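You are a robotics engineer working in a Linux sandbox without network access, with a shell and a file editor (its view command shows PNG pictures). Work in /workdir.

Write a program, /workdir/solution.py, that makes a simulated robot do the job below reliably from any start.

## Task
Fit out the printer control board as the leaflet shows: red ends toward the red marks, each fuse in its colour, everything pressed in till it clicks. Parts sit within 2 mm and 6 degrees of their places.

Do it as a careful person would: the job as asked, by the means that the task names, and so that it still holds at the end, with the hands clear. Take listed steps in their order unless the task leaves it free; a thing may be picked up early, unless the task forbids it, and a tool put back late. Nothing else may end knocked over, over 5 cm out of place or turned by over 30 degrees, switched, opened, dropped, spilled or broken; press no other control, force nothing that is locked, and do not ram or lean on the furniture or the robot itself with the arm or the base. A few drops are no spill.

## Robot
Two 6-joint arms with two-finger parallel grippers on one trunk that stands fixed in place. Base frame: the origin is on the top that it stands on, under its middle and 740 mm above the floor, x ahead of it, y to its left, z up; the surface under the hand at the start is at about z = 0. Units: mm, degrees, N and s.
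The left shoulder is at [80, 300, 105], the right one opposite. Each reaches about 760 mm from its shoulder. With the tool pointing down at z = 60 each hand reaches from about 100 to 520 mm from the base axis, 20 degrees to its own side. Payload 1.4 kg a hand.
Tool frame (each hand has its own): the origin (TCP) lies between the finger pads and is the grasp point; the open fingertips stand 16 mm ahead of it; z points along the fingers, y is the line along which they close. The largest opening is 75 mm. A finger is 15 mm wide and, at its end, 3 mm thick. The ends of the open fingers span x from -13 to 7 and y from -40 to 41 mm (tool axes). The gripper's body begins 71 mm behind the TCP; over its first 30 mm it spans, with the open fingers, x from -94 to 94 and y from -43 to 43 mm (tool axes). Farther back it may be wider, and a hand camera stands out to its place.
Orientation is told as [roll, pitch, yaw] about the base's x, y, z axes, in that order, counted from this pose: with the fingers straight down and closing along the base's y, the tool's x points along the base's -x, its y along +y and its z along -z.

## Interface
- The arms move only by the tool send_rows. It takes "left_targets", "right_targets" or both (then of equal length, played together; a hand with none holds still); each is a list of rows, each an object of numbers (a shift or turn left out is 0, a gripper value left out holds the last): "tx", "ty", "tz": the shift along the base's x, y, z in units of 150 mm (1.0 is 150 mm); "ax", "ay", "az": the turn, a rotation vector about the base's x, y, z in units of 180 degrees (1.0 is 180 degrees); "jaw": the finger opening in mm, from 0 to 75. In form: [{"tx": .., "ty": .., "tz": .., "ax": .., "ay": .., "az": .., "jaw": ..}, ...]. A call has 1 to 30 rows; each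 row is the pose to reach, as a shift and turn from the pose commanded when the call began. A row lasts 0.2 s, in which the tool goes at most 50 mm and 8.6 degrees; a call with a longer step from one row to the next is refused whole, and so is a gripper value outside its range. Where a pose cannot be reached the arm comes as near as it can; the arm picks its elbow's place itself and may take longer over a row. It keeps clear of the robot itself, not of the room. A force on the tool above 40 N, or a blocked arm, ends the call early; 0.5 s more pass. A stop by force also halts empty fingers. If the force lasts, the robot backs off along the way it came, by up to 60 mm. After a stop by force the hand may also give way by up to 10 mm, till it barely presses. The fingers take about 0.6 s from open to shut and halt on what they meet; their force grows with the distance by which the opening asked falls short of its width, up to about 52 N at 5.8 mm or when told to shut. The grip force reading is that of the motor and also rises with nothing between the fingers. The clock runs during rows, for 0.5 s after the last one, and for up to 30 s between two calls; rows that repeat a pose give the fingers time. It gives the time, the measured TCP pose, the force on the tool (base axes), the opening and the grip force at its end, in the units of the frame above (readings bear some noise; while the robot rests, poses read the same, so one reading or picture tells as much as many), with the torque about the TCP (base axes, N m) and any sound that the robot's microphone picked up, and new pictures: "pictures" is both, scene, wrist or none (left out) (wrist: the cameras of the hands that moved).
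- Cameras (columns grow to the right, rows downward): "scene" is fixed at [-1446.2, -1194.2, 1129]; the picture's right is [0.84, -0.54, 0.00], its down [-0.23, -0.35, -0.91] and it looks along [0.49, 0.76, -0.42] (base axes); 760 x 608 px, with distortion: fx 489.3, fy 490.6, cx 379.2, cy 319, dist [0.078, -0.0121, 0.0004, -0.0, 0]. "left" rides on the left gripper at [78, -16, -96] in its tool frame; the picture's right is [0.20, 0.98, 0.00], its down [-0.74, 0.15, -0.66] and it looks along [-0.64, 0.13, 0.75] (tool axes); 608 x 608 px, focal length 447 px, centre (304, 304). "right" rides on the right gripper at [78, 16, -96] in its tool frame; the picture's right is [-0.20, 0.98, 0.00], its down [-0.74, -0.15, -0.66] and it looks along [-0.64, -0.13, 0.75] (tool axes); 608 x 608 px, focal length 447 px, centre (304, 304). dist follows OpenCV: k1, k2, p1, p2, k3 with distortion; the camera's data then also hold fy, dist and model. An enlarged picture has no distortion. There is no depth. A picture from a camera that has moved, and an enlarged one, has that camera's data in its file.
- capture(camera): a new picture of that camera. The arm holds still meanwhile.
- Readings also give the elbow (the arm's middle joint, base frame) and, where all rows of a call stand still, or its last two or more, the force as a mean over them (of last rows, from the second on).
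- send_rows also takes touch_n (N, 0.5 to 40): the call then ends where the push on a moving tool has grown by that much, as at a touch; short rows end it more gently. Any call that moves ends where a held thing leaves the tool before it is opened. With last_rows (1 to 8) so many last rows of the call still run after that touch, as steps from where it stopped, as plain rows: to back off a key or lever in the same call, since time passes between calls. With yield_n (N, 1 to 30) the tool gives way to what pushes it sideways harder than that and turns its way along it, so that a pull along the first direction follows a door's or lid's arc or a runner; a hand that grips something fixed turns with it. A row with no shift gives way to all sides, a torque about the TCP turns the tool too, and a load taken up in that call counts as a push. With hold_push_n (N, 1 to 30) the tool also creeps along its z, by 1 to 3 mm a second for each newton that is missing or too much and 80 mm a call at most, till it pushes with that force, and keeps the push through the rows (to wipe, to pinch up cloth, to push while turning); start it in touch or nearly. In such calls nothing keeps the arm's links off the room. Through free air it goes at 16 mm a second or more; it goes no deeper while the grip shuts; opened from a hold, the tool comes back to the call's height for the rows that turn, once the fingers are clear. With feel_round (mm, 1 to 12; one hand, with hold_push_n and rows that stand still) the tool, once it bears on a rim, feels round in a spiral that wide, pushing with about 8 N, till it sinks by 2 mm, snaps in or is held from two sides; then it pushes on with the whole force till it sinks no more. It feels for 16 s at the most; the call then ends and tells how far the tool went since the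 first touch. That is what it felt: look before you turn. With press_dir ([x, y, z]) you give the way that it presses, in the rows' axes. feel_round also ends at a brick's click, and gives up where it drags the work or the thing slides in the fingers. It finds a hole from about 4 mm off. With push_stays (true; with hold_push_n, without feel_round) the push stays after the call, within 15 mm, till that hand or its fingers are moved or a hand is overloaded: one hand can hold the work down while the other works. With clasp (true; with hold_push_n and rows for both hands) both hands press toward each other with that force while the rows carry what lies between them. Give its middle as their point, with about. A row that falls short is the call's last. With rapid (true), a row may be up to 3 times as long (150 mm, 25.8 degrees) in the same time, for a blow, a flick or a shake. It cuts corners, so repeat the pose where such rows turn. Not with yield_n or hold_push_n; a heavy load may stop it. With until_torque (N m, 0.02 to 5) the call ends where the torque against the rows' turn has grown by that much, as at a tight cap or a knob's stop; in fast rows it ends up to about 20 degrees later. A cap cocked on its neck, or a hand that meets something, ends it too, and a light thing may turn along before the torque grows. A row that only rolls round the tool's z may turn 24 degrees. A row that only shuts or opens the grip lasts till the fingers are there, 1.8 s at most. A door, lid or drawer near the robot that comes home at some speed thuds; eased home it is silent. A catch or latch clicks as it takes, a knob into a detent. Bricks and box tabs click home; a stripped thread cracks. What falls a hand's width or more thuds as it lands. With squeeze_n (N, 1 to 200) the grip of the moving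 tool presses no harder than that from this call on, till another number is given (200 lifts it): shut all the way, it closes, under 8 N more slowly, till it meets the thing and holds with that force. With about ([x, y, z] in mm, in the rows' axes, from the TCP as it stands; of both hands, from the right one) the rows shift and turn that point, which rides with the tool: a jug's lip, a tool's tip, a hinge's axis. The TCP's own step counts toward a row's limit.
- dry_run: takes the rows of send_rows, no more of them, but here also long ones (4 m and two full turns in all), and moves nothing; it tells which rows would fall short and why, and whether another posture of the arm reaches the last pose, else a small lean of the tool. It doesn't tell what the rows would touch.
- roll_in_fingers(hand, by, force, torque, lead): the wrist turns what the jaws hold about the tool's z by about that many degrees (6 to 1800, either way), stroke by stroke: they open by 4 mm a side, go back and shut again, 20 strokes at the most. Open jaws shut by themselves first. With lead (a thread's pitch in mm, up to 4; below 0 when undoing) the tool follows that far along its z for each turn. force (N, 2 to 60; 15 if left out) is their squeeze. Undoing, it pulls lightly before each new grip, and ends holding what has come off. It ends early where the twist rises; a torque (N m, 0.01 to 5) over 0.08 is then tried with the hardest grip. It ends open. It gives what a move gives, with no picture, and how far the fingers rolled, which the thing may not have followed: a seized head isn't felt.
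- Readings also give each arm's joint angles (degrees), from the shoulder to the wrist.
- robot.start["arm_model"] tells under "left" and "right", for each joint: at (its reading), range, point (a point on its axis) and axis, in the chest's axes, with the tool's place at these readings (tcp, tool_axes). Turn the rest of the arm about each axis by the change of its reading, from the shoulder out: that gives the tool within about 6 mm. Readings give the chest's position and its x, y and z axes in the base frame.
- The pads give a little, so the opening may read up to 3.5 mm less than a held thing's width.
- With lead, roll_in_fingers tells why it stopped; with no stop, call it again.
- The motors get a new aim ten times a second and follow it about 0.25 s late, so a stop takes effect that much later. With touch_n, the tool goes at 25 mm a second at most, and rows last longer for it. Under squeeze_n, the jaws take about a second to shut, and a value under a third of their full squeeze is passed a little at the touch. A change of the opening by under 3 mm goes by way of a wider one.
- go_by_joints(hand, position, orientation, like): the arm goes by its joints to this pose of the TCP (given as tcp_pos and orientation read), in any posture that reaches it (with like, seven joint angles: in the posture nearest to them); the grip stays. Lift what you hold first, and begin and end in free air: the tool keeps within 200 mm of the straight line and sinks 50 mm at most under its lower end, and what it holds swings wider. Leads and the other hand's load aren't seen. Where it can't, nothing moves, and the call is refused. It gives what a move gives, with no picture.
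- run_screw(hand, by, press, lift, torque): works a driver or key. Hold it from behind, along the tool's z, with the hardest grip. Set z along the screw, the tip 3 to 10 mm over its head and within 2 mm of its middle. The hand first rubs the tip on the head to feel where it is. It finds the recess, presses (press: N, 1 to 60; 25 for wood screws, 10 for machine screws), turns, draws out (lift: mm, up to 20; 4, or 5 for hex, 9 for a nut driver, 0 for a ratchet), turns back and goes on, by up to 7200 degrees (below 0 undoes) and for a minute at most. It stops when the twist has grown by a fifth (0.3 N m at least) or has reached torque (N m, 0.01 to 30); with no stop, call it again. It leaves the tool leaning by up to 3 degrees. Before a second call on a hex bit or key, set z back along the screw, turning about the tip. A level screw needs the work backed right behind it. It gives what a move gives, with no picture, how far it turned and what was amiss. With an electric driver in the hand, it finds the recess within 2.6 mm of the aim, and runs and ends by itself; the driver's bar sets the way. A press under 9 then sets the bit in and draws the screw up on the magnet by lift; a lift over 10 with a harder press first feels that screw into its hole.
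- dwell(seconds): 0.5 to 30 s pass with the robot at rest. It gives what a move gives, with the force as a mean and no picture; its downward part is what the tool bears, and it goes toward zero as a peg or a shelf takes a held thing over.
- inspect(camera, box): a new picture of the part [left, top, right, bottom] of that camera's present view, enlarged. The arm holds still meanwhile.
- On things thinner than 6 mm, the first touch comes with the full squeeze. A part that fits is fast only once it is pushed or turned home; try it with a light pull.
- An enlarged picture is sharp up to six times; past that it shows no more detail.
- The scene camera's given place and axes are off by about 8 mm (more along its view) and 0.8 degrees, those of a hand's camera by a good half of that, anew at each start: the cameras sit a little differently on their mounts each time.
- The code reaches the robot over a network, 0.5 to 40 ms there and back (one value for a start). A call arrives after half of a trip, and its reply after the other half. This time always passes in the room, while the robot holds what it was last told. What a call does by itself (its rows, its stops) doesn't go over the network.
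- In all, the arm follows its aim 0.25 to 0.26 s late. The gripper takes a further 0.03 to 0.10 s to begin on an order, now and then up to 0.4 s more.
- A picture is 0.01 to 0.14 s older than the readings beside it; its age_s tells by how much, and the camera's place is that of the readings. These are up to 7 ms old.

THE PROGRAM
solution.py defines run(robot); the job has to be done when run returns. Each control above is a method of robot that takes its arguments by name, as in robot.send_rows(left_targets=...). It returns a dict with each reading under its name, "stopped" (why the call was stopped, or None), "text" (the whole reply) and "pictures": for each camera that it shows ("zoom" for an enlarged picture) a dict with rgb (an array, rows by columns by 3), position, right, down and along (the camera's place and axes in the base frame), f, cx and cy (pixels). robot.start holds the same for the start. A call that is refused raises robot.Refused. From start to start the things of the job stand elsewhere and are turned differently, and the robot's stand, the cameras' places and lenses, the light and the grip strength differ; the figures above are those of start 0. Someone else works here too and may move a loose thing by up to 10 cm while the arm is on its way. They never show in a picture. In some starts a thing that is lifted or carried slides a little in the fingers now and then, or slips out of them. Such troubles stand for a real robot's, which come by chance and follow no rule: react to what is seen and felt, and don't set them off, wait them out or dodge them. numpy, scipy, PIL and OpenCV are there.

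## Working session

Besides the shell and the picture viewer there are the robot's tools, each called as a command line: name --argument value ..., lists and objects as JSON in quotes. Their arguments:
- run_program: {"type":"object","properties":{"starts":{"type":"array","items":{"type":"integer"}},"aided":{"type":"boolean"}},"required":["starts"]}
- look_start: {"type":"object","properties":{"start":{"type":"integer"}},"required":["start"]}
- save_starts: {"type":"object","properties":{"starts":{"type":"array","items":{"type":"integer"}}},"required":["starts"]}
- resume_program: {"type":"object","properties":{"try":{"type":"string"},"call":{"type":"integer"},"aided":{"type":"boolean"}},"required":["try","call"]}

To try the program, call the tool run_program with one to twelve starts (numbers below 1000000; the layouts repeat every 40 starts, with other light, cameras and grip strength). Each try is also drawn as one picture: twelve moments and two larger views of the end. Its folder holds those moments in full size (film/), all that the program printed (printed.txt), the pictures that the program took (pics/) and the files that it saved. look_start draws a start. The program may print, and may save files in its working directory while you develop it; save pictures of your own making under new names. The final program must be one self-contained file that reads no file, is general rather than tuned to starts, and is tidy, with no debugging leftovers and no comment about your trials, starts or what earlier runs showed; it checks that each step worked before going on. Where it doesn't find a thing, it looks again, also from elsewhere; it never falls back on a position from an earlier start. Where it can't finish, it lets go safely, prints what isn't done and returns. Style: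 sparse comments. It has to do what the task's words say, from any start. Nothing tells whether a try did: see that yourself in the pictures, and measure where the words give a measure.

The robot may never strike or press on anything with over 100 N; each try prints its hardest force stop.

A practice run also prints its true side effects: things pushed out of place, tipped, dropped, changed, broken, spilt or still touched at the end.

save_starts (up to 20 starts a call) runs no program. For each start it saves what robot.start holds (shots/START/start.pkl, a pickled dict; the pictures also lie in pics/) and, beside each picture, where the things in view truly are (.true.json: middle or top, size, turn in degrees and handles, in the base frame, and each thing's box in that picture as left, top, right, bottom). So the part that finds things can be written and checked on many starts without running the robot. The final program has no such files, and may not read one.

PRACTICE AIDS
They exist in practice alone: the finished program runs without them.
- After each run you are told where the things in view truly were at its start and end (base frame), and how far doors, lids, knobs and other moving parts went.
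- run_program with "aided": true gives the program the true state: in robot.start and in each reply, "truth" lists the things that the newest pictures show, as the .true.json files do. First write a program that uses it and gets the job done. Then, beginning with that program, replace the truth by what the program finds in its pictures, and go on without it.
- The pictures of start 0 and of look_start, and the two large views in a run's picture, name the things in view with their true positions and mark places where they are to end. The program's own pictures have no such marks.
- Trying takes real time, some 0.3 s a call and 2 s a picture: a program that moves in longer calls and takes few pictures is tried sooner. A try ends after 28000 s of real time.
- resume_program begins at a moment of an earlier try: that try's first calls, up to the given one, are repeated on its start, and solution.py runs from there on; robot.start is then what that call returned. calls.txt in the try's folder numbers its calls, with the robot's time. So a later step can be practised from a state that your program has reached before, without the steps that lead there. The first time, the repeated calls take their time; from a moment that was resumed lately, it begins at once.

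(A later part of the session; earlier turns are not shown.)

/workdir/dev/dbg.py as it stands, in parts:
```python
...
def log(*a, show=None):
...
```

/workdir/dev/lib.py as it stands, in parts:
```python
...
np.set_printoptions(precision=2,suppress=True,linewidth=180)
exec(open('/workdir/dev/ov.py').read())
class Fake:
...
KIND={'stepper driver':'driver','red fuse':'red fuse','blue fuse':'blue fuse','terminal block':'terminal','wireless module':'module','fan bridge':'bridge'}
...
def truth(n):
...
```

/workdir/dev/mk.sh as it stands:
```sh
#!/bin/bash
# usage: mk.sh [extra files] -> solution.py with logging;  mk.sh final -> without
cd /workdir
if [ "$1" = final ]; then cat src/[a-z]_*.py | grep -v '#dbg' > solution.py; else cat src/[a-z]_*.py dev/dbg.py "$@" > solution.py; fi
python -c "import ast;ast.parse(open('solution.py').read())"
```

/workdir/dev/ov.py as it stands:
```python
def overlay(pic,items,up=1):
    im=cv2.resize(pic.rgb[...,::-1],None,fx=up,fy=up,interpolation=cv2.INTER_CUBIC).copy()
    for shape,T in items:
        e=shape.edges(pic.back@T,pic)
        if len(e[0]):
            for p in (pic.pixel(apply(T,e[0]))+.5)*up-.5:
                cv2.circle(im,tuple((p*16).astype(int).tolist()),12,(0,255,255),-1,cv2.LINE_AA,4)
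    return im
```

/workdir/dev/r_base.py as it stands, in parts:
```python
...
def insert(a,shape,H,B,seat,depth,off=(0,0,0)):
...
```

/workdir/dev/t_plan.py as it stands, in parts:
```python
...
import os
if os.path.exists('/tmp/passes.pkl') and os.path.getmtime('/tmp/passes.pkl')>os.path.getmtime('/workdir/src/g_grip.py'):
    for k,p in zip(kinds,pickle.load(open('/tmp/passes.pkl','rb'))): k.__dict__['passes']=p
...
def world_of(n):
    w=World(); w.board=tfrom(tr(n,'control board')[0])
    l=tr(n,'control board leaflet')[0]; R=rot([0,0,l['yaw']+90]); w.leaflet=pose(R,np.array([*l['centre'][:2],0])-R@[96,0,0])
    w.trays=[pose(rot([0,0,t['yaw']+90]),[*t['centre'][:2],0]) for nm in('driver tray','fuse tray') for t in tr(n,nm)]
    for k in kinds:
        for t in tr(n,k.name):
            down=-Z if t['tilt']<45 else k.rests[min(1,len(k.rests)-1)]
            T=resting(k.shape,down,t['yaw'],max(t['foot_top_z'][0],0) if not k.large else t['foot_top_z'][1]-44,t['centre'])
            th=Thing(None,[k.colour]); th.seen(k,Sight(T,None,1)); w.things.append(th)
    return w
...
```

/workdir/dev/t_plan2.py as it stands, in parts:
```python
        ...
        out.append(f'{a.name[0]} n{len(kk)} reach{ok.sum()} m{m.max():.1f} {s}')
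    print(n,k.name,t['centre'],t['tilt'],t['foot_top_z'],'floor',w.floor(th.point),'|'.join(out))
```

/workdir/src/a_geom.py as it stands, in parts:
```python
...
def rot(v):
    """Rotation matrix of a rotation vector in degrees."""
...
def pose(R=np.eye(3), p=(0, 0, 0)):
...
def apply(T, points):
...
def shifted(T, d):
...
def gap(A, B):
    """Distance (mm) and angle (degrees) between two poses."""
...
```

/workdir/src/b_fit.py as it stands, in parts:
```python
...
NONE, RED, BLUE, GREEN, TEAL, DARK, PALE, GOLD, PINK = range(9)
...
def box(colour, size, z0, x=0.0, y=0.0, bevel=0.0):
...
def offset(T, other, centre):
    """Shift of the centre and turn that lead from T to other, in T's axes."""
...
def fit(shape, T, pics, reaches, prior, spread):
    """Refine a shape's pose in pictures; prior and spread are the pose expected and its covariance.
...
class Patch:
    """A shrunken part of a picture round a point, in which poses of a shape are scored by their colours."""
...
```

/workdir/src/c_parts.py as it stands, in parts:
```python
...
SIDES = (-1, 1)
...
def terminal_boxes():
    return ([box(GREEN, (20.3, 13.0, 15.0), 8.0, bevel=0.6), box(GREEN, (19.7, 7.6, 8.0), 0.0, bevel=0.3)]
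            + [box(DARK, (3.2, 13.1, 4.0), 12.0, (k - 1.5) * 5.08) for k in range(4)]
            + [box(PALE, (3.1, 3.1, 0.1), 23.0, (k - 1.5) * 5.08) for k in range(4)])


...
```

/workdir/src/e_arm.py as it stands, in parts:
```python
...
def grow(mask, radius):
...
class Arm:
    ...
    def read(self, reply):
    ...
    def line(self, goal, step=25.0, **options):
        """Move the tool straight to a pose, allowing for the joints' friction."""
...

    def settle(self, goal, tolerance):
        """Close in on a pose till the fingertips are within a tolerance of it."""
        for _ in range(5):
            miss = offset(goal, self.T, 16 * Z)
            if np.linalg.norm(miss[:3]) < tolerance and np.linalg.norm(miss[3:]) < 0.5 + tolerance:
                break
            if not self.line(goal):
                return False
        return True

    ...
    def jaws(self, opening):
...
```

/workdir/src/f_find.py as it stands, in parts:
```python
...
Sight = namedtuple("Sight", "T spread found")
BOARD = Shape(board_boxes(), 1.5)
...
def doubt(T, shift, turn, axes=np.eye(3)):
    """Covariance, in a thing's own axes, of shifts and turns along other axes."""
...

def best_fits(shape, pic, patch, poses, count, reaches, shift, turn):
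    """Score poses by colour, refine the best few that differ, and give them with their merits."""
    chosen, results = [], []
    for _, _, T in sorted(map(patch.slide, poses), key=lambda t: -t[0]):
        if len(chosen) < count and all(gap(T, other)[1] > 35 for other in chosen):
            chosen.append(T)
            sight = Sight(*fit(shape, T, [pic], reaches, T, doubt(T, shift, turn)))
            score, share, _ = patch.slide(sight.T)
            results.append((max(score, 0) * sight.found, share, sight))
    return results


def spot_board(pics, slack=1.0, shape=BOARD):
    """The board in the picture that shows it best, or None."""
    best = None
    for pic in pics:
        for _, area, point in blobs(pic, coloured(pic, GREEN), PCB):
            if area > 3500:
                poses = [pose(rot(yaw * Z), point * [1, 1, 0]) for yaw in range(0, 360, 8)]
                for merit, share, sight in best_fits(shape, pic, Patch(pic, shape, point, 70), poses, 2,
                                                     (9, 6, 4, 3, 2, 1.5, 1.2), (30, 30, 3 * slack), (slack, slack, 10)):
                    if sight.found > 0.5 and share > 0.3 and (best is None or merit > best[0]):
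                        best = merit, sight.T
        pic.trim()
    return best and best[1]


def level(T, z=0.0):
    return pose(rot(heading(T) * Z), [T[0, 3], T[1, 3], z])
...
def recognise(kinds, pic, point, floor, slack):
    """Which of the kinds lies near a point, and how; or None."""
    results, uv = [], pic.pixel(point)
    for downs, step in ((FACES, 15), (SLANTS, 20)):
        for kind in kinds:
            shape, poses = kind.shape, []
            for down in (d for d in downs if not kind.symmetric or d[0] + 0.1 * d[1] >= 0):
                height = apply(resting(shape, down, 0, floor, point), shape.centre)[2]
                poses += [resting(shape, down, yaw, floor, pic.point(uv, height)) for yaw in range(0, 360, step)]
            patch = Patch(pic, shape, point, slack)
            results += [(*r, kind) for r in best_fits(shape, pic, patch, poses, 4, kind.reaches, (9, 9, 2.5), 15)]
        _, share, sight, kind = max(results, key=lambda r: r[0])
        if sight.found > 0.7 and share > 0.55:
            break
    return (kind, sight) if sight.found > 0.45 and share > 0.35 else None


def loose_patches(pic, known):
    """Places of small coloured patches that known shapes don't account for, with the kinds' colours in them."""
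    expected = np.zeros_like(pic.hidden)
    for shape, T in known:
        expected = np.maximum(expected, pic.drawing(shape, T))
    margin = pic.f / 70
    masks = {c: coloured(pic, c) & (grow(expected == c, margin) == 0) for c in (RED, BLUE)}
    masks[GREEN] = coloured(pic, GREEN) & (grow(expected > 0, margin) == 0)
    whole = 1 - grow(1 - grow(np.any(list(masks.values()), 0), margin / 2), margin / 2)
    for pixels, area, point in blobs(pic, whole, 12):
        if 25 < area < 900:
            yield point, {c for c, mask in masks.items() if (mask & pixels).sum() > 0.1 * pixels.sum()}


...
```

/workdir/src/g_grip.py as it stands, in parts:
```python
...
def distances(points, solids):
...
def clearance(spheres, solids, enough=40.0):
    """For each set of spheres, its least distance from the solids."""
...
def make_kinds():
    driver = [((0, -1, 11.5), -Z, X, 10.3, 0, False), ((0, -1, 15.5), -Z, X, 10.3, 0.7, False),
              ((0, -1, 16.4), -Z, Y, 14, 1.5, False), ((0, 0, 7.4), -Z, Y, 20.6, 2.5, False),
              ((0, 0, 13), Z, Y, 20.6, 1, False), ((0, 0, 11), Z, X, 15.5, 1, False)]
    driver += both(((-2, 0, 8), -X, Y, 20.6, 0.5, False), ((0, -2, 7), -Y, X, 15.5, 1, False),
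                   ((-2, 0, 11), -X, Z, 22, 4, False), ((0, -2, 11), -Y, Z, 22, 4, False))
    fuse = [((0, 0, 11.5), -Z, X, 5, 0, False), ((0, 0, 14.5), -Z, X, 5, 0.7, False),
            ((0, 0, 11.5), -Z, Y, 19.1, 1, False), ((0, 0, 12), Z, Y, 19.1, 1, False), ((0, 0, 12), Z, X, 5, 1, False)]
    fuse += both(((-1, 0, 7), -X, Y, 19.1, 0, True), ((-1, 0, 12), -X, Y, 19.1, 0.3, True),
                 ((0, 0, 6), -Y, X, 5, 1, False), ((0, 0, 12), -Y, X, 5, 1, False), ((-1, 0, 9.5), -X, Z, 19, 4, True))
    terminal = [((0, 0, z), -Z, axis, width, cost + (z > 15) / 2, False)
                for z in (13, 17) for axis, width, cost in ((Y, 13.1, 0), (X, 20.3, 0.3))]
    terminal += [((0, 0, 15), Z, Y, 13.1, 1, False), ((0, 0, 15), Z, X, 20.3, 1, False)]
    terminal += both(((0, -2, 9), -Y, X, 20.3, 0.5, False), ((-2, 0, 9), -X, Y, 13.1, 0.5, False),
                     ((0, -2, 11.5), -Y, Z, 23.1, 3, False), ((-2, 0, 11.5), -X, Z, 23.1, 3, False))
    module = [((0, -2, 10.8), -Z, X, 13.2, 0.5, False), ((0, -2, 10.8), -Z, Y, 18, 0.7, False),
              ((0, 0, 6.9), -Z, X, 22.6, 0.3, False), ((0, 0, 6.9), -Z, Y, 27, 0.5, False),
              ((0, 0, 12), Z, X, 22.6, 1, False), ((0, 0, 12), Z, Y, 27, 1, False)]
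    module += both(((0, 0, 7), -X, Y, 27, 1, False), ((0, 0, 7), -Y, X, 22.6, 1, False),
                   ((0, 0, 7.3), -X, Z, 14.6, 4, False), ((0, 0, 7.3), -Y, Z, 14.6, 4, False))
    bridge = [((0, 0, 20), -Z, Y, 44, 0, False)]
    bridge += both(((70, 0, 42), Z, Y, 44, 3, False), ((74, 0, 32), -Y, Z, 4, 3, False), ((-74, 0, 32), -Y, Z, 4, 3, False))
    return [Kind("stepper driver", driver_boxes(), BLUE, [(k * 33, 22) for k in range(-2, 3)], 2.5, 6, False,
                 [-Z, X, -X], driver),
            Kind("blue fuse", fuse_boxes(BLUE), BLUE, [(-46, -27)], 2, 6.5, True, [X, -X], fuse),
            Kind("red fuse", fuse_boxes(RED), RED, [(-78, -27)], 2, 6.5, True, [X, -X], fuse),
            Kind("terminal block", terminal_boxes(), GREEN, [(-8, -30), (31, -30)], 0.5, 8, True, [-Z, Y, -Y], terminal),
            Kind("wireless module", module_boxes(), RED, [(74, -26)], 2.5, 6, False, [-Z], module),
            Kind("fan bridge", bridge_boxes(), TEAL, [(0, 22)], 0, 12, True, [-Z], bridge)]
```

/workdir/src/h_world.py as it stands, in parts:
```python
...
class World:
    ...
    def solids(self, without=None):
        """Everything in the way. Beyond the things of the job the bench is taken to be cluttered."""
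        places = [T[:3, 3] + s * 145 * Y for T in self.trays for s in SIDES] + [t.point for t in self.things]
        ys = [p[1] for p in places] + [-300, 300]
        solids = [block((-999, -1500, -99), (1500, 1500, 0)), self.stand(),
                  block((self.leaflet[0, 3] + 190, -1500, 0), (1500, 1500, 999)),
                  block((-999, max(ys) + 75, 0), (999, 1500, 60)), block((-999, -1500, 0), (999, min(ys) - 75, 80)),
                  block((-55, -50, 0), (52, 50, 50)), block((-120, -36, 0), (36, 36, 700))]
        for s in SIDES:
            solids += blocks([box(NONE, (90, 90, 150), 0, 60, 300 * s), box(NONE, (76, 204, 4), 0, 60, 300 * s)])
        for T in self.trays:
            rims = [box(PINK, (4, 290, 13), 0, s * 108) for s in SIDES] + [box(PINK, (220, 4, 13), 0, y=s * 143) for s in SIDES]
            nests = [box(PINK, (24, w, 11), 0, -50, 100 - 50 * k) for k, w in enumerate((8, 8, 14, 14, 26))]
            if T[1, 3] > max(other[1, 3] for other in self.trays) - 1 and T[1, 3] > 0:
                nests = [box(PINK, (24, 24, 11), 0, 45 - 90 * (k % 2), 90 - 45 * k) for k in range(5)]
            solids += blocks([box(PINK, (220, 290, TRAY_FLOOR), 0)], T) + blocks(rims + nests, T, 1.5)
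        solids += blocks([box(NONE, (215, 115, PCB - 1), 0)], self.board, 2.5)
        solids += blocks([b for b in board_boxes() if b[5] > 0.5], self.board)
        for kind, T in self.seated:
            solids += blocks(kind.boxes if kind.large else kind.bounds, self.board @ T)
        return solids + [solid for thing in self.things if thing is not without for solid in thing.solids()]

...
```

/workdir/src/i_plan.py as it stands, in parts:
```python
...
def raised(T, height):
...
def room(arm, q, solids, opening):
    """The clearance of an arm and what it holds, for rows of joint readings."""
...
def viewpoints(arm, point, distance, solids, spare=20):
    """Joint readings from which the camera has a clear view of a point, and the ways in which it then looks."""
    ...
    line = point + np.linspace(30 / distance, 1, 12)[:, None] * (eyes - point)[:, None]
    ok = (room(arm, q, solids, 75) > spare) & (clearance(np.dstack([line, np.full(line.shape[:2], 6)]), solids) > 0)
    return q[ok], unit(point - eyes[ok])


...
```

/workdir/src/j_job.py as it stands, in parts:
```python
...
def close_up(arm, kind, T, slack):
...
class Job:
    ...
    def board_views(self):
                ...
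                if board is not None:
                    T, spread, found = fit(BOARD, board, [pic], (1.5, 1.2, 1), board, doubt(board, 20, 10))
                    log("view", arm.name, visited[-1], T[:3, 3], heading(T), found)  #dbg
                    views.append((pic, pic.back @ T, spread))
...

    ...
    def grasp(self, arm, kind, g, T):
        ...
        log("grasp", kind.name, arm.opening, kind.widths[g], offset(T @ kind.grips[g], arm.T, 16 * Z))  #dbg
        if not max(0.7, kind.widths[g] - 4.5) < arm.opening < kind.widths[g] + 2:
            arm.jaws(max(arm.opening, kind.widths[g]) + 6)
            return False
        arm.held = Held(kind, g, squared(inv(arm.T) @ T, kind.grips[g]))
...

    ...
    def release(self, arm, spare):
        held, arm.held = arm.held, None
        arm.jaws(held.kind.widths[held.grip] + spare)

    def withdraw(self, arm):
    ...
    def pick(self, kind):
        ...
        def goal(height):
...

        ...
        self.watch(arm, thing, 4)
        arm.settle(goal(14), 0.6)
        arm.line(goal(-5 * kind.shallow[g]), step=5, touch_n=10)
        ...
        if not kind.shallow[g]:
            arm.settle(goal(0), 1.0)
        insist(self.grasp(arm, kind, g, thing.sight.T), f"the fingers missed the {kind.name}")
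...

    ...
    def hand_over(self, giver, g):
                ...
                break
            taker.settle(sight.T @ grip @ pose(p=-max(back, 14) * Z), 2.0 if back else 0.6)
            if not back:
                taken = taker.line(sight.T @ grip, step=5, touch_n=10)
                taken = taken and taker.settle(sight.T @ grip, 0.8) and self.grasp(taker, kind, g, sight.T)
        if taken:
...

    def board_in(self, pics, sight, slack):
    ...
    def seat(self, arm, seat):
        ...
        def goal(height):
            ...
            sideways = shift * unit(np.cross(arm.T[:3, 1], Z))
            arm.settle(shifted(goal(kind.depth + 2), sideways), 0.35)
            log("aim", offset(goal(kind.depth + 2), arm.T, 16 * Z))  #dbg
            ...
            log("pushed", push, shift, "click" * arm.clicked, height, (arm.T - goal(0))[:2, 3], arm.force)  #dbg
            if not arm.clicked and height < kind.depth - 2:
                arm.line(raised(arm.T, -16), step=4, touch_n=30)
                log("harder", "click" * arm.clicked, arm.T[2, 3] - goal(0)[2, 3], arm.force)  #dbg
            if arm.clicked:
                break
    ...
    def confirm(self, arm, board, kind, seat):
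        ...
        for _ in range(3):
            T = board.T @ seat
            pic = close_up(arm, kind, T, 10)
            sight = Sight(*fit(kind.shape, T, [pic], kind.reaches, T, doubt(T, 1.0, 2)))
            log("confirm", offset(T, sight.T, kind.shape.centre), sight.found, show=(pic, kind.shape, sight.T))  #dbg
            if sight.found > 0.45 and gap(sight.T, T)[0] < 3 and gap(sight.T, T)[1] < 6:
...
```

```bash
cd /workdir; grep -n "PICK wireless" runs/028_start0/log.txt; awk '$1>=660 && $1<=722' runs/028_start0/log.txt | sed 's/stopped in row.*//' | cut -c1-150; cd dev; cat > /tmp/a.py <<'E'
import sys; sys.path.insert(0,'/workdir/dev')
from lib import *
out=[]
for n in range(40):
    T=truth(n)
    for p in T:
        if p['name'] not in KIND: continue
        for d in T:
            if d['name'] in KIND or d['name'] in('control board','driver tray','fuse tray','control board leaflet') : continue
            if 'size' in d:
                l=np.abs(rot([0,0,-d['yaw']])@(np.subtract(p['centre'],d['centre'])))[:2]-np.array(d['size'][:2])/2; dist=np.linalg.norm(np.maximum(l,0)); h=d['foot_top_z'][1]
            else: dist=min(np.linalg.norm(np.subtract(p['centre'],c)[:2]) for c in d['corners']); h=d['top_z']
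            out.append((round(dist),n,p['name'],p['centre'],d['name'],h))
for o in sorted(out)[:14]: print(o)
E
python /tmp/a.py
```

```text
334:647 t1123 c179 PICK wireless module [ 343.9 -132.3 15.7] right 42 22.60 0.62 [ 0.4 -0.1 -0.9]
355:683 t1199 c193 PICK wireless module [ 343.1 -133.7 11.1] left 63 27.00 0.92 [-0. -0.4 -0.9]
661 t1153 c185 find board [350.2 62.5 39.6] [351.4 60.3 -0.6]
665 t1162 c185 candidates (([ 345. -134.] {1}) ([ 268. -238.] {3}) ([ 421. -286.] {4}))
665 t1162 c185 identified [ 421.1 -286.2 30. ] None
667 t1164 c186 recognise [ 354.1 -133.1 16. ] (wireless module 0.80)
667 t1164 c186 identified [ 343.1 -133.7 11.1] (wireless module [-0. 0. 1.] -96.96 0.80)
669 t1166 c188 recognise [ 270.2 -250.7 12. ] (terminal block 0.47)
671 t1170 c189 recognise [ 266. -243.4 20.6] None
674 t1179 c191 recognise [ 270.9 -242.4 20.6] None
674 t1179 c191 identified [ 267.9 -245. 20.6] (terminal block [-0.8 -0.2 -0.6] 155.59 0.47)
679 t1195 c191 candidates (([ 272. -245.] {3}) ([ 363. -136.] {1}) ([ 386. -344.] {4}))
679 t1195 c191 identified [ 386.2 -344.2 30. ] None
681 t1196 c192 recognise [ 354.9 -136.3 12. ] (wireless module 0.85)
681 t1196 c192 identified [ 344.5 -133.1 16.5] (wireless module [-0. 0. 1.] -97.48 0.85)
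683 t1199 c193 recognise [ 267.1 -250.4 16. ] (terminal block 0.96)
683 t1199 c193 identified [ 271.4 -245.7 21. ] (terminal block [-0. 0. 1.] 147.74 0.96)
683 t1199 c193 PICK wireless module [ 343.1 -133.7 11.1] left 63 27.00 0.92 [-0. -0.4 -0.9]
685 t1203 c193 follow wireless module [-1.3 1.7 4.5 0. -0.1 -0.1] 0.80 0.48
687 t1206 c194 follow wireless module [ 0.8 -1.2 0.7 -0. 0. -0.2] 0.72 0.34
694 t1211 c194 follow wireless module [-0.2 1. -0.1 -0.1 -0. -0.1] 0.70 0.31
694 t1211 c194 down [-0.2 -2. -1.4] None
696 t1213 c194 grasp wireless module 25.90 27.00 [-1.5 0.5 -0.4 -0.2 -0.2 -0. ]
699 t1215 c194 hold wireless module 25.90 [-0.2 -0. 0.4 0.1 0.2 -0.1] 0.93
699 t1215 c194 STEP seat left 0.76 [ 74. -26. 42.1]
701 t1218 c194 hold wireless module 25.90 [-0.1 -0. 0. -0. -0.1 0. ] 0.94
702 t1218 c194 board [1.4 2.7 1.7 0.2 0.1 0. ] 0.97
705 t1220 c194 hold wireless module 25.90 [-0. 0. 0. -0.2 0.3 -0. ] 0.88
705 t1220 c195 board [ 0.1 0.1 -0.4 0.1 0.2 0. ] 0.93
710 t1224 c195 aim [ 0.4 -0.2 0.8 0.1 -0. -0. ]
711 t1226 c195 pushed 10 0  3.41 [-0.3 -0.1] [-5. 3.3 -3.8]
712 t1227 c195 ! (heard: snap) 
712 t1227 c195 harder click -3.57 [-2.6 0.6 18.5]
717 t1231 c195 confirm [ 1.1 -1.7 0.1 -0.5 1.1 -0. ] 0.36
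719 t1232 c197 find board [352.8 63.1 39.6] [350. 60.2 -0. ]
721 t1235 c197 board [ 0.8 1.7 0.6 -0.3 0.3 -0.1] 0.89
722 t1235 c197 confirm [-0.6 -0.1 -0.6 -0.2 0. 0.1] 0.53Traceback (most recent call last):
  File "/tmp/a.py", line 12, in <module>
    else: dist=min(np.linalg.norm(np.subtract(p['centre'],c)[:2]) for c in d['corners']); h=d['top_z']
                                                                           ~^^^^^^^^^^^
KeyError: 'corners'
```

```bash
cd /workdir/dev; sed -i "s/            else: dist=min/            elif 'corners' not in d: out.append((999,n,d['name'],str(d)[:200])); continue\n            else: dist=min/" /tmp/a.py; echo "print(set(o[2] for o in out if o[0]==999), [o for o in out if o[0]==999][:1])" >> /tmp/a.py; python /tmp/a.py
```

```text
(125, 18, 'stepper driver', [435.0, 500.0, 11.0], 'cloth tray', 25.0)
(132, 5, 'stepper driver', [412.0, 543.0, 11.0], 'cloth tray', 25.0)
(149, 32, 'wireless module', [288.0, -351.0, 7.0], 'label feeder', 75.0)
(154, 6, 'wireless module', [378.0, -346.0, 7.0], 'label feeder', 75.0)
(155, 31, 'stepper driver', [387.0, 520.0, 8.0], 'cloth tray', 25.0)
(155, 39, 'terminal block', [381.0, -345.0, 12.0], 'label feeder', 75.0)
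(157, 30, 'wireless module', [263.0, -393.0, 7.0], 'label feeder', 75.0)
(158, 26, 'stepper driver', [542.0, 527.0, 11.0], 'cloth tray', 25.0)
(164, 32, 'wireless module', [288.0, -351.0, 7.0], 'shipping label', 76.0)
(166, 24, 'stepper driver', [364.0, 509.0, 17.0], 'cloth tray', 25.0)
(167, 36, 'stepper driver', [396.0, 508.0, 8.0], 'cloth tray', 25.0)
(168, 12, 'terminal block', [106.0, -478.0, 12.0], 'cable clip packet', 26.0)
(171, 1, 'terminal block', [346.0, -329.0, 12.0], 'label feeder', 75.0)
(172, 2, 'stepper driver', [356.0, 453.0, 17.0], 'cloth tray', 25.0)
{'white carton left wall', 'white carton front top flap', 'fan bridge', 'white carton left top flap'} [(999, 1, 'white carton left top flap', "{'name': 'white carton left top flap', 'centre': [224.0, -765.0, 9.0], 'handles': [[261.0, -765.0, 9.0]], 'moves': 'turns', 'axis': [0.0, 1.0, -0.03], 'pivot': [180.0, -765.0, 9.0], 'now': 0.0, 'shut_")]
```

```bash
cd /workdir; cat > dev/ed.py <<'E'
def sub(f,a,b,n=1):
    f='/workdir/src/'+f; s=open(f).read(); assert a in s,(f,a); assert n!=1 or s.count(a)==1,('twice',f,a); open(f,'w').write(s.replace(a,b))
E
cd dev; python - <<'E'
from ed import sub
sub('f_find.py','''                poses = [pose(rot(yaw * Z), point * [1, 1, 0]) for yaw in range(0, 360, 8)]
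                for merit, share, sight in best_fits(shape, pic, Patch(pic, shape, point, 70), poses, 2,
                                                     (9, 6, 4, 3, 2, 1.5, 1.2), (30, 30, 3 * slack), (slack, slack, 10)):
                    if sight.found > 0.5 and share > 0.3 and (best is None or merit > best[0]):
                        best = merit, sight.T
''','''                poses = [pose(rot(yaw * Z), point * [1, 1, 0]) for yaw in range(0, 360, 8)]
                how = (9, 6, 4, 3, 2, 1.5, 1.2), (30, 30, 3 * slack), (slack, slack, 10)
                merit, share, sight = max(best_fits(shape, pic, Patch(pic, shape, point, 70), poses, 2, *how),
                                          key=lambda result: result[0])
                if sight.found < 0.85:  # the sockets repeat, so the fit may be off by one
                    others = [refined(shape, pic, sight.T @ pose(p=33 * s * X), *how) for s in SIDES]
                    sight = max([sight] + others, key=lambda s: s.found)
                if sight.found > 0.66 and share > 0.3 and (best is None or merit > best[0]):
                    best = merit, sight.T
''')
sub('f_find.py','''def best_fits(''','''def refined(shape, pic, T, reaches, shift, turn):
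    return Sight(*fit(shape, T, [pic], reaches, T, doubt(T, shift, turn)))


def best_fits(''')
sub('f_find.py','sight = Sight(*fit(shape, T, [pic], reaches, T, doubt(T, shift, turn)))','sight = refined(shape, pic, T, reaches, shift, turn)')
sub('f_find.py','''    return (kind, sight) if sight.found > 0.45 and share > 0.35 else None
''','''    if sight.found < 0.45 or share < 0.35:
        return None
    height, ray = apply(sight.T, kind.shape.corners)[..., 2].min() - floor, sight.T[:3, 3] - pic.T[:3, 3]
    if height < 4.5:  # distance is what one picture tells least well
        sight = sight._replace(T=shifted(sight.T, -ray * height / ray[2]))
    return kind, sight
''')
sub('f_find.py','(grow(expected > 0, margin) == 0)','(grow(expected > 0, 2.5 * margin) == 0)')
sub('i_plan.py','''    ok = (room(arm, q, solids, 75) > spare) & (clearance(np.dstack([line, np.full(line.shape[:2], 6)]), solids) > 0)
''','''    screens = np.array(solids)[distances(point, solids)[:, 0] > 0]
    ok = (room(arm, q, solids, 75) > spare) & (clearance(np.dstack([line, np.full(line.shape[:2], 6)]), screens) > 0)
''')
sub('h_world.py','[t.point for t in self.things]','[t.point for t in self.things if t.kind]')
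sub('h_world.py','max(ys) + 75','max(ys) + 95'); sub('h_world.py','min(ys) - 75','min(ys) - 95')
sub('c_parts.py','[box(DARK, (3.2, 13.1, 4.0), 12.0, (k - 1.5) * 5.08) for k in range(4)]','[box(DARK, (3.2, 0.1, 4.0), 12.0, (k - 1.5) * 5.08, s * 6.52) for k in range(4) for s in SIDES]')
sub('e_arm.py','''    def settle(self, goal, tolerance):
        """Close in on a pose till the fingertips are within a tolerance of it."""
        for _ in range(5):
            miss = offset(goal, self.T, 16 * Z)
            if np.linalg.norm(miss[:3]) < tolerance and np.linalg.norm(miss[3:]) < 0.5 + tolerance:
                break
''','''    def settle(self, goal, tolerance, way=Z):
        """Close in on a pose till the fingertips are within a tolerance of it, or thrice that along a way."""
        for _ in range(4):
            miss = apply(self.T, 16 * Z) - apply(goal, 16 * Z)
            if np.linalg.norm(miss - 0.67 * way * (miss @ way)) < tolerance and gap(self.T, goal)[1] < 0.4 + tolerance:
                break
''')
sub('j_job.py','''        if not max(0.7, kind.widths[g] - 4.5) < arm.opening < kind.widths[g] + 2:
            arm.jaws(max(arm.opening, kind.widths[g]) + 6)
''','''        widest = np.ptp(kind.shape.corners @ kind.grips[g, :3, 1])
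        if not max(0.7, kind.widths[g] - 4.5) < arm.opening < widest + 1:
            arm.jaws(max(arm.opening, kind.widths[g]) + 6)
''')
sub('j_job.py','''        held, arm.held = arm.held, None
        arm.jaws(held.kind.widths[held.grip] + spare)
''','''        held, arm.held = arm.held, None
        arm.jaws(max(held.kind.widths[held.grip], arm.opening + 1) + spare)
''')
sub('j_job.py','arm.settle(goal(14), 0.6)','arm.settle(goal(14), 1.0)')
sub('j_job.py','arm.settle(goal(0), 1.0)','arm.settle(goal(0), 1.5, 0 * Z)')
sub('j_job.py','2.0 if back else 0.6)','2.0 if back else 0.8, taker.T[:3, 2])')
sub('j_job.py','taker.settle(sight.T @ grip, 0.8)','taker.settle(sight.T @ grip, 1.2, 0 * Z)')
sub('j_job.py','sideways), 0.35)','sideways), 0.6)')
sub('j_job.py','''            if not arm.clicked and height < kind.depth - 2:
                arm.line(raised(arm.T, -16), step=4, touch_n=30)
                log("harder", "click" * arm.clicked, arm.T[2, 3] - goal(0)[2, 3], arm.force)  #dbg
''','''            for harder in (18, 30):
                if not arm.clicked and height < kind.depth - 2:
                    arm.line(raised(arm.T, -16), step=4, touch_n=harder)
                    log("harder", harder, "click" * arm.clicked, arm.T[2, 3] - goal(0)[2, 3], arm.force)  #dbg
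''')
sub('j_job.py','''            T = board.T @ seat
            pic = close_up(arm, kind, T, 10)
            sight = Sight(*fit(kind.shape, T, [pic], kind.reaches, T, doubt(T, 1.0, 2)))
''','''            pic = close_up(arm, kind, board.T @ seat, 30)
            T = self.board_in([pic], board, 2.5).T @ seat
            sight = refined(kind.shape, pic, T, kind.reaches[2:], 1.0, 2)
''')
sub('j_job.py','''                    T, spread, found = fit(BOARD, board, [pic], (1.5, 1.2, 1), board, doubt(board, 20, 10))
''','''                    T, spread, found = refined(BOARD, pic, board, (1.5, 1.2, 1), 20, 10)
''')
sub('g_grip.py','driver = [((0, -1, 11.5), -Z, X, 10.3, 0, False)','driver = [((0, -1, 12), -Z, X, 10.3, 0, False)')
E
cd ..; dev/mk.sh
```

```text
(no output)
```

run_program --starts '[0,4,9,13,15,34]'

```text
start 0: the program ran to its end; ended at 1181 s after 619 calls; force stops 0; side effects: none; picture: runs/029_start0/film.png
truly, at the start (base frame, mm): control board middle [347.0, 66.0, 25.0], turned -2.0 degrees; stepper driver middle [407.0, 178.0, 11.0], turned -31.0 degrees; stepper driver middle [461.0, 245.0, 17.0], turned 98.0 degrees; stepper driver middle [401.0, 357.0, 17.0], turned 124.0 degrees; terminal block middle [272.0, -81.0, 12.0], turned 158.0 degrees; fan bridge middle [418.0, -288.0, 25.0], turned -127.0 degrees; driver tray middle [368.0, 338.0, 7.0], turned -91.0 degrees; fuse tray middle [346.0, -257.0, 7.0], turned -85.0 degrees; control board leaflet middle [616.0, 105.0, 133.0], turned -95.0 degrees; label feeder middle [319.0, -660.0, 38.0], turned -90.0 degrees; shipping label middle [286.0, -660.0, 75.0], turned -90.0 degrees; cable clip packet middle [148.0, -625.0, 13.0], turned -86.0 degrees
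truly, at the end (base frame, mm): control board middle [348.0, 65.0, 25.0], turned -1.0 degrees; stepper driver middle [381.0, 87.0, 53.0], turned -2.0 degrees; stepper driver middle [315.0, 88.0, 53.0], turned -1.0 degrees; stepper driver middle [348.0, 87.0, 53.0], turned -1.0 degrees; stepper driver middle [414.0, 86.0, 53.0], turned -1.0 degrees; stepper driver middle [282.0, 89.0, 53.0], turned -1.0 degrees; red fuse middle [269.0, 41.0, 51.0], turned 178.0 degrees; blue fuse middle [301.0, 40.0, 51.0], turned 179.0 degrees; terminal block middle [339.0, 36.0, 52.0], turned 178.0 degrees; terminal block middle [378.0, 35.0, 52.0], turned -2.0 degrees; wireless module middle [421.0, 38.0, 48.0], turned -2.0 degrees; fan bridge middle [280.0, -56.0, 22.0], turned -180.0 degrees; driver tray middle [368.0, 338.0, 7.0], turned -91.0 degrees; fuse tray middle [346.0, -257.0, 7.0], turned -85.0 degrees; shipping label middle [286.0, -660.0, 75.0], turned -90.0 degrees; cable clip packet middle [148.0, -625.0, 13.0], turned -86.0 degrees
truly, parts that move: white carton left wall turns from 90 (shut) to 0 (open) degrees: 2 at the start, 2 to 2 on the way, 2 at the end
the board is no longer where it was
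the board isn't to be seen
the board isn't to be seen
the board is no longer where it was
the board isn't to be seen
the board isn't to be seen
the board isn't to be seen
the board isn't to be seen
the board isn't to be seen
the board isn't to be seen
the board isn't to be seen
the board isn't to be seen
Not fitted: fan bridge

start 4: the program ran to its end; ended at 1685 s after 1215 calls; force stops 4, the hardest at 52 N; side effects: none; picture: runs/029_start4/film.png
truly, at the start (base frame, mm): control board middle [283.0, 160.0, 25.0], turned -14.0 degrees; stepper driver middle [442.0, 370.0, 17.0], turned 88.0 degrees; stepper driver middle [433.0, 268.0, 11.0], turned -110.0 degrees; stepper driver middle [459.0, 197.0, 11.0], turned -102.0 degrees; stepper driver middle [353.0, 544.0, 17.0], turned -138.0 degrees; stepper driver middle [614.0, 422.0, 11.0], turned -130.0 degrees; terminal block middle [363.0, 28.0, 12.0], turned -104.0 degrees; terminal block middle [301.0, -207.0, 18.0], turned 12.0 degrees; wireless module middle [186.0, -84.0, 11.0], turned -111.0 degrees; fan bridge middle [364.0, -172.0, 28.0], turned -91.0 degrees; fuse tray middle [314.0, -171.0, 7.0], turned -91.0 degrees; driver tray middle [348.0, 455.0, 7.0], turned -90.0 degrees; control board leaflet middle [624.0, 172.0, 133.0], turned -89.0 degrees; label feeder middle [319.0, -560.0, 38.0], turned -90.0 degrees; shipping label middle [286.0, -560.0, 75.0], turned -90.0 degrees; cable clip packet middle [148.0, -525.0, 13.0], turned -86.0 degrees
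truly, at the end (base frame, mm): control board middle [280.0, 161.0, 25.0], turned -15.0 degrees; stepper driver middle [614.0, 422.0, 11.0], turned -130.0 degrees; red fuse middle [302.0, -73.0, 8.0], turned 119.0 degrees; blue fuse middle [318.0, -91.0, 8.0], turned 142.0 degrees; terminal block middle [265.0, 134.0, 52.0], turned -15.0 degrees; terminal block middle [302.0, 124.0, 52.0], turned 165.0 degrees; wireless module middle [345.0, 116.0, 49.0], turned -16.0 degrees; fan bridge middle [286.0, 182.0, 62.0], turned -15.0 degrees; shipping label middle [286.0, -560.0, 75.0], turned -90.0 degrees; cable clip packet middle [148.0, -525.0, 13.0], turned -86.0 degrees; label feeder middle [319.0, -560.0, 38.0], turned -90.0 degrees; driver tray middle [348.0, 455.0, 7.0], turned -90.0 degrees; printed pulley middle [48.0, -530.0, 13.0], turned -90.0 degrees; printed house middle [148.0, -620.0, 20.0], turned -96.0 degrees; fuse tray middle [314.0, -171.0, 7.0], turned -91.0 degrees; printed cube middle [48.0, -620.0, 18.0], turned -82.0 degrees
truly, parts that move: white carton left top flap turns from 90 (shut) to 0 (open) degrees: 0 at the start, 0 to 0 on the way, 0 at the end
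no way to take the stepper driver
no way to take the stepper driver
no way to take the stepper driver
no way to take the stepper driver
no way to take the stepper driver
no way to take the stepper driver
no way to take the stepper driver
no way to take the stepper driver
no way to take the stepper driver
no way to take the stepper driver
no way to take the stepper driver
no way to take the stepper driver
no way to take the stepper driver
no way to take the stepper driver
no way to take the stepper driver
no way to take the stepper driver
no way to take the stepper driver
no way to take the stepper driver
no way to take the stepper driver
no way to take the stepper driver
the other hand didn't get the blue fuse
the arm was stopped on its way
the other hand didn't get the blue fuse
the arm was stopped on its way
the other hand didn't get the blue fuse
the arm was stopped on its way
the other hand didn't get the blue fuse
the board is no longer where it was
the fingers didn't get round the part
the fingers didn't get round the part
the seat is out of reach with this grip
the red fuse doesn't go in
the red fuse doesn't go in
the red fuse doesn't go in
the red fuse doesn't go in
the red fuse doesn't go in
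the red fuse doesn't go in
the seat is out of reach with this grip
the red fuse doesn't go in
the red fuse has slid in the fingers
the board is no longer where it was
the seat is out of reach with this grip
the red fuse doesn't go in
the other hand didn't get the red fuse
Not fitted: stepper driver, red fuse

start 9: the program ran to its end; ended at 874 s after 545 calls; force stops 0; side effects: none; picture: runs/029_start9/film.png
truly, at the start (base frame, mm): control board middle [303.0, -39.0, 25.0], turned 70.0 degrees; stepper driver middle [445.0, 75.0, 11.0], turned -176.0 degrees; stepper driver middle [245.0, 295.0, 8.0], turned -179.0 degrees; stepper driver middle [372.0, 170.0, 17.0], turned 29.0 degrees; stepper driver middle [459.0, 208.0, 18.0], turned 87.0 degrees; stepper driver middle [471.0, 8.0, 11.0], turned 87.0 degrees; red fuse middle [471.0, -105.0, 2.0], turned -50.0 degrees; blue fuse middle [420.0, 5.0, 2.0], turned -86.0 degrees; terminal block middle [228.0, -187.0, 12.0], turned -151.0 degrees; terminal block middle [163.0, -243.0, 12.0], turned 60.0 degrees; wireless module middle [89.0, -453.0, 7.0], turned 121.0 degrees; fan bridge middle [434.0, -430.0, 25.0], turned 121.0 degrees; driver tray middle [362.0, 270.0, 7.0], turned -90.0 degrees; fuse tray middle [366.0, -350.0, 7.0], turned -88.0 degrees; control board leaflet middle [621.0, -22.0, 133.0], turned -90.0 degrees; cloth tray middle [388.0, 675.0, 13.0], turned -90.0 degrees
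truly, at the end (base frame, mm): control board middle [303.0, -38.0, 25.0], turned 70.0 degrees; stepper driver middle [282.0, -30.0, 53.0], turned 70.0 degrees; stepper driver middle [245.0, 295.0, 8.0], turned -179.0 degrees; stepper driver middle [294.0, 1.0, 53.0], turned 70.0 degrees; stepper driver middle [305.0, 32.0, 53.0], turned 70.0 degrees; stepper driver middle [260.0, -92.0, 53.0], turned 70.0 degrees; red fuse middle [302.0, -121.0, 51.0], turned -110.0 degrees; blue fuse middle [312.0, -90.0, 51.0], turned 69.0 degrees; terminal block middle [328.0, -56.0, 52.0], turned -110.0 degrees; terminal block middle [342.0, -19.0, 52.0], turned 70.0 degrees; wireless module middle [354.0, 22.0, 50.0], turned 70.0 degrees; fan bridge middle [282.0, -30.0, 62.0], turned -110.0 degrees; fuse tray middle [366.0, -350.0, 7.0], turned -88.0 degrees; driver tray middle [362.0, 270.0, 7.0], turned -90.0 degrees; cloth tray middle [388.0, 675.0, 13.0], turned -90.0 degrees; cable clip packet middle [148.0, -725.0, 13.0], turned -86.0 degrees
the stepper driver is no longer where it was
no way to take the stepper driver
no way to take the stepper driver
no way to take the stepper driver
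no way to take the stepper driver
no way to take the stepper driver
no way to take the stepper driver
no way to take the stepper driver
no way to take the stepper driver
no way to take the stepper driver
no way to take the stepper driver
no way to take the stepper driver
no way to take the stepper driver
no way to take the stepper driver
no way to take the stepper driver
no way to take the stepper driver
no way to take the stepper driver
no way to take the stepper driver
no way to take the stepper driver
no way to take the stepper driver
the other hand didn't get the red fuse
the wireless module is no longer where it was
Not fitted: stepper driver

start 13: the program ran to its end; ended at 788 s after 477 calls; force stops 0; side effects: none; picture: runs/029_start13/film.png
truly, at the start (base frame, mm): control board middle [238.0, -6.0, 25.0], turned -33.0 degrees; stepper driver middle [548.0, 354.0, 11.0], turned 145.0 degrees; stepper driver middle [372.0, 318.0, 17.0], turned -173.0 degrees; stepper driver middle [340.0, 392.0, 17.0], turned 2.0 degrees; terminal block middle [257.0, -289.0, 18.0], turned 100.0 degrees; wireless module middle [504.0, -227.0, 7.0], turned 114.0 degrees; fan bridge middle [367.0, -375.0, 25.0], turned -91.0 degrees; driver tray middle [356.0, 286.0, 7.0], turned -95.0 degrees; fuse tray middle [348.0, -285.0, 7.0], turned -90.0 degrees; control board leaflet middle [611.0, 57.0, 133.0], turned -91.0 degrees; label feeder middle [319.0, -710.0, 38.0], turned -90.0 degrees; shipping label middle [286.0, -710.0, 75.0], turned -90.0 degrees; cloth tray middle [388.0, 725.0, 13.0], turned -90.0 degrees
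truly, at the end (base frame, mm): control board middle [238.0, -6.0, 25.0], turned -33.0 degrees; stepper driver middle [195.0, 49.0, 53.0], turned -33.0 degrees; stepper driver middle [250.0, 13.0, 53.0], turned -33.0 degrees; stepper driver middle [223.0, 31.0, 53.0], turned -33.0 degrees; stepper driver middle [306.0, -23.0, 53.0], turned -33.0 degrees; stepper driver middle [278.0, -5.0, 53.0], turned -33.0 degrees; red fuse middle [226.0, -235.0, 2.0], turned -154.0 degrees; terminal block middle [215.0, -26.0, 52.0], turned 148.0 degrees; terminal block middle [248.0, -48.0, 52.0], turned -33.0 degrees; wireless module middle [286.0, -68.0, 48.0], turned -33.0 degrees; fan bridge middle [250.0, 13.0, 62.0], turned 147.0 degrees; driver tray middle [356.0, 286.0, 7.0], turned -95.0 degrees; fuse tray middle [348.0, -285.0, 7.0], turned -90.0 degrees; shipping label middle [286.0, -710.0, 75.0], turned -90.0 degrees; cable clip packet middle [148.0, -675.0, 13.0], turned -86.0 degrees; label feeder middle [319.0, -710.0, 38.0], turned -90.0 degrees
truly, parts that move: white carton left wall turns from 90 (shut) to 0 (open) degrees: 2 at the start, 2 to 2 on the way, 2 at the end; white carton left top flap turns from 90 (shut) to 0 (open) degrees: 0 at the start, 0 to 0 on the way, 0 at the end; white carton left bottom flap turns from 90 (shut) to 0 (open) degrees: 0 at the start, 0 to 0 on the way, 0 at the end
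the stepper driver is no longer where it was
the other hand didn't get the blue fuse
the other hand didn't get the blue fuse
no way to take the red fuse
no way to take the red fuse
no way to take the red fuse
no way to take the red fuse
no way to take the red fuse
no way to take the red fuse
no way to take the red fuse
no way to take the red fuse
no way to take the red fuse
no way to take the red fuse
no way to take the red fuse
no way to take the red fuse
Not fitted: red fuse

start 15: the program ran to its end; ended at 3056 s after 1367 calls; force stops 0; side effects: cb block0 is still touched; picture: runs/029_start15/film.png
truly, at the start (base frame, mm): control board middle [318.0, 160.0, 25.0], turned -90.0 degrees; red fuse middle [409.0, 182.0, 2.0], turned 117.0 degrees; terminal block middle [214.0, -46.0, 7.0], turned 137.0 degrees; terminal block middle [343.0, -146.0, 18.0], turned -1.0 degrees; fan bridge middle [448.0, 25.0, 25.0], turned 69.0 degrees; driver tray middle [347.0, 449.0, 7.0], turned -93.0 degrees; fuse tray middle [348.0, -135.0, 7.0], turned -90.0 degrees; control board leaflet middle [619.0, 198.0, 133.0], turned -90.0 degrees; label feeder middle [319.0, -560.0, 38.0], turned -90.0 degrees; shipping label middle [286.0, -560.0, 75.0], turned -90.0 degrees; cable clip packet middle [148.0, -525.0, 13.0], turned -86.0 degrees; printed house middle [148.0, -620.0, 20.0], turned -96.0 degrees; printed pulley middle [48.0, -530.0, 13.0], turned -90.0 degrees
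truly, at the end (base frame, mm): control board middle [322.0, 161.0, 25.0], turned -90.0 degrees; stepper driver middle [344.0, 227.0, 53.0], turned -90.0 degrees; stepper driver middle [344.0, 128.0, 53.0], turned -89.0 degrees; stepper driver middle [344.0, 161.0, 53.0], turned -90.0 degrees; stepper driver middle [344.0, 194.0, 53.0], turned -90.0 degrees; red fuse middle [295.0, 239.0, 51.0], turned -90.0 degrees; blue fuse middle [270.0, 22.0, 2.0], turned 82.0 degrees; terminal block middle [183.0, 38.0, 27.0], turned 31.0 degrees; terminal block middle [292.0, 169.0, 52.0], turned -89.0 degrees; fan bridge middle [448.0, 25.0, 25.0], turned 69.0 degrees; fuse tray middle [348.0, -135.0, 7.0], turned -90.0 degrees; driver tray middle [347.0, 449.0, 7.0], turned -93.0 degrees
truly, parts that move: white carton left top flap turns from 90 (shut) to 0 (open) degrees: 0 at the start, 0 to 0 on the way, 0 at the end; white carton left wall turns from 90 (shut) to 0 (open) degrees: 2 at the start, 2 to 2 on the way, 2 at the end
the blue fuse is no longer where it was
the blue fuse is no longer where it was
the blue fuse is no longer where it was
the blue fuse is no longer where it was
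the blue fuse is no longer where it was
the blue fuse is no longer where it was
the blue fuse is no longer where it was
the blue fuse is no longer where it was
the blue fuse is no longer where it was
the blue fuse is no longer where it was
the blue fuse is no longer where it was
the blue fuse is no longer where it was
the terminal block has slid in the fingers
the board isn't to be seen
the terminal block is no longer where it was
the terminal block is no longer where it was
the terminal block is no longer where it was
the terminal block is no longer where it was
the terminal block is no longer where it was
the board is no longer where it was
the board isn't to be seen
the board isn't to be seen
the board isn't to be seen
the board isn't to be seen
the board isn't to be seen
the board isn't to be seen
the board is no longer where it was
the board isn't to be seen
the board isn't to be seen
the board isn't to be seen
the board isn't to be seen
the board isn't to be seen
the board isn't to be seen
the board isn't to be seen
the board isn't to be seen
the board isn't to be seen
the board isn't to be seen
the board isn't to be seen
the board is no longer where it was
the board isn't to be seen
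the board isn't to be seen
the board isn't to be seen
the board isn't to be seen
the board isn't to be seen
the board isn't to be seen
the board isn't to be seen
the board isn't to be seen
the board isn't to be seen
the board isn't to be seen
the board isn't to be seen
the place isn't free
Not fitted: blue fuse, terminal block, wireless module, fan bridge

start 34: the program ran to its end; ended at 2465 s after 2144 calls; force stops 2, the hardest at 49 N; side effects: none; picture: runs/029_start34/film.png
truly, at the start (base frame, mm): control board middle [222.0, 145.0, 25.0], turned -7.0 degrees; stepper driver middle [576.0, 357.0, 11.0], turned -10.0 degrees; stepper driver middle [398.0, 222.0, 11.0], turned 2.0 degrees; stepper driver middle [386.0, 146.0, 11.0], turned 166.0 degrees; terminal block middle [376.0, 70.0, 12.0], turned -123.0 degrees; terminal block middle [152.0, -10.0, 12.0], turned -135.0 degrees; wireless module middle [79.0, -40.0, 7.0], turned -150.0 degrees; fan bridge middle [415.0, -202.0, 25.0], turned -152.0 degrees; fuse tray middle [298.0, -185.0, 7.0], turned -90.0 degrees; driver tray middle [268.0, 456.0, 7.0], turned -97.0 degrees; control board leaflet middle [568.0, 110.0, 133.0], turned -90.0 degrees; label feeder middle [269.0, -610.0, 38.0], turned -90.0 degrees; shipping label middle [236.0, -610.0, 75.0], turned -90.0 degrees; cable clip packet middle [98.0, -575.0, 13.0], turned -86.0 degrees
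truly, at the end (base frame, mm): control board middle [220.0, 145.0, 25.0], turned -7.0 degrees; stepper driver middle [256.0, 163.0, 53.0], turned -7.0 degrees; stepper driver middle [289.0, 159.0, 53.0], turned -7.0 degrees; blue fuse middle [316.0, -98.0, 8.0], turned 121.0 degrees; terminal block middle [209.0, 116.0, 52.0], turned -7.0 degrees; terminal block middle [248.0, 112.0, 52.0], turned -7.0 degrees; wireless module middle [271.0, 9.0, 7.0], turned 1.0 degrees; fan bridge middle [415.0, -202.0, 25.0], turned -152.0 degrees; driver tray middle [268.0, 456.0, 7.0], turned -97.0 degrees; shipping label middle [236.0, -610.0, 75.0], turned -90.0 degrees; label feeder middle [269.0, -610.0, 38.0], turned -90.0 degrees; cable clip packet middle [98.0, -575.0, 13.0], turned -86.0 degrees; fuse tray middle [298.0, -185.0, 7.0], turned -90.0 degrees; printed pulley middle [-2.0, -580.0, 13.0], turned -90.0 degrees; printed house middle [98.0, -670.0, 20.0], turned -96.0 degrees; printed cube middle [-2.0, -670.0, 18.0], turned -82.0 degrees
truly, parts that move: white carton left top flap turns from 90 (shut) to 0 (open) degrees: 0 at the start, 0 to 0 on the way, 0 at the end
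the stepper driver is no longer where it was
the stepper driver is no longer where it was
the stepper driver is no longer where it was
the stepper driver is no longer where it was
no way to take the stepper driver
no way to take the stepper driver
no way to take the stepper driver
no way to take the stepper driver
no way to take the stepper driver
no way to take the stepper driver
no way to take the stepper driver
no way to take the stepper driver
no way to take the stepper driver
no way to take the stepper driver
no way to take the stepper driver
no way to take the stepper driver
no way to take the stepper driver
no way to take the stepper driver
no way to take the stepper driver
no way to take the stepper driver
the blue fuse doesn't go in
the blue fuse doesn't go in
the blue fuse doesn't go in
the blue fuse doesn't go in
the blue fuse doesn't go in
the seat is out of reach with this grip
the blue fuse doesn't go in
the blue fuse doesn't go in
the blue fuse doesn't go in
the blue fuse doesn't go in
the blue fuse doesn't go in
the blue fuse doesn't go in
the wireless module is no longer where it was
the wireless module doesn't go in
the wireless module doesn't go in
the wireless module doesn't go in
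the wireless module doesn't go in
the wireless module doesn't go in
the wireless module doesn't go in
the wireless module doesn't go in
the wireless module doesn't go in
the board is no longer where it was
the wireless module doesn't go in
the wireless module doesn't go in
the wireless module doesn't go in
the wireless module doesn't go in
the wireless module doesn't go in
the wireless module doesn't go in
the wireless module doesn't go in
the wireless module doesn't go in
the wireless module doesn't go in
the board is no longer where it was
the wireless module doesn't go in
the wireless module doesn't go in
the wireless module doesn't go in
the wireless module doesn't go in
Not fitted: stepper driver, blue fuse, wireless module, fan bridge
```

```bash
cd /workdir; sed -i '/^                print(trouble)$/d' src/j_job.py; cat > dev/lg.sh <<'E'
#!/bin/bash
# lg.sh run from to [exclude]
awk -v a=$2 -v b=$3 '$1>=a && $1<=b' /workdir/runs/$1/log.txt | sed 's/stopped in row.*//; s/ t[0-9]* c[0-9]*//; s/stepper driver/drv/; s/terminal block/term/; s/wireless module/mod/' | grep -Ev "${4:-zzz}" | cut -c1-${5:-130}
E
chmod +x dev/lg.sh; grep -n "PICK\|SETBACK\|STEP" runs/029_start34/log.txt | grep -v "no way" | cut -d' ' -f1,4-12 | cut -d: -f2 | awk '$1<1000' | cut -c1-70 | tail -32
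```

```text
246 PICK stepper driver [285.3 469.7 17.2] left 1 10.30
260 STEP seat left 0.00 [-33. 22. 42.1]
303 PICK blue fuse [459.9 28.9 2.2] right 205 19.10
315 STEP put right 12.45 [ 324.8 -108.2 8.5]
322 PICK blue fuse [ 321.9 -103.9 4.7] left 194
335 STEP seat left 3.66 [-46. -27. 41.6]
383 SETBACK the blue fuse doesn't go in (None None)
390 STEP seat left 3.64 [-46. -27. 41.6]
439 SETBACK the blue fuse doesn't go in (None None)
446 STEP seat left 3.65 [-46. -27. 41.6]
495 SETBACK the blue fuse doesn't go in (None None)
502 STEP seat left 3.65 [-46. -27. 41.6]
551 SETBACK the blue fuse doesn't go in (None None)
558 STEP seat left 3.64 [-46. -27. 41.6]
607 SETBACK the blue fuse doesn't go in (None None)
614 STEP seat left 3.64 [-46. -27. 41.6]
635 SETBACK the seat is out of reach with this
642 STEP seat left 3.64 [-46. -27. 41.6]
691 SETBACK the blue fuse doesn't go in (None None)
698 STEP seat left 3.63 [-46. -27. 41.6]
747 SETBACK the blue fuse doesn't go in (None None)
754 STEP seat left 3.63 [-46. -27. 41.6]
803 SETBACK the blue fuse doesn't go in (None None)
810 STEP seat left 3.63 [-46. -27. 41.6]
859 SETBACK the blue fuse doesn't go in (None None)
866 STEP seat left 3.63 [-46. -27. 41.6]
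915 SETBACK the blue fuse doesn't go in (None None)
922 STEP seat left 3.63 [-46. -27. 41.6]
971 SETBACK the blue fuse doesn't go in (None None)
972 STEP put left 13.38 [ 324.8 -108.2 8.5]
980 PICK red fuse [ 54.1 -143.1 2.7] right 182
992 STEP pass right 6.94 0
```

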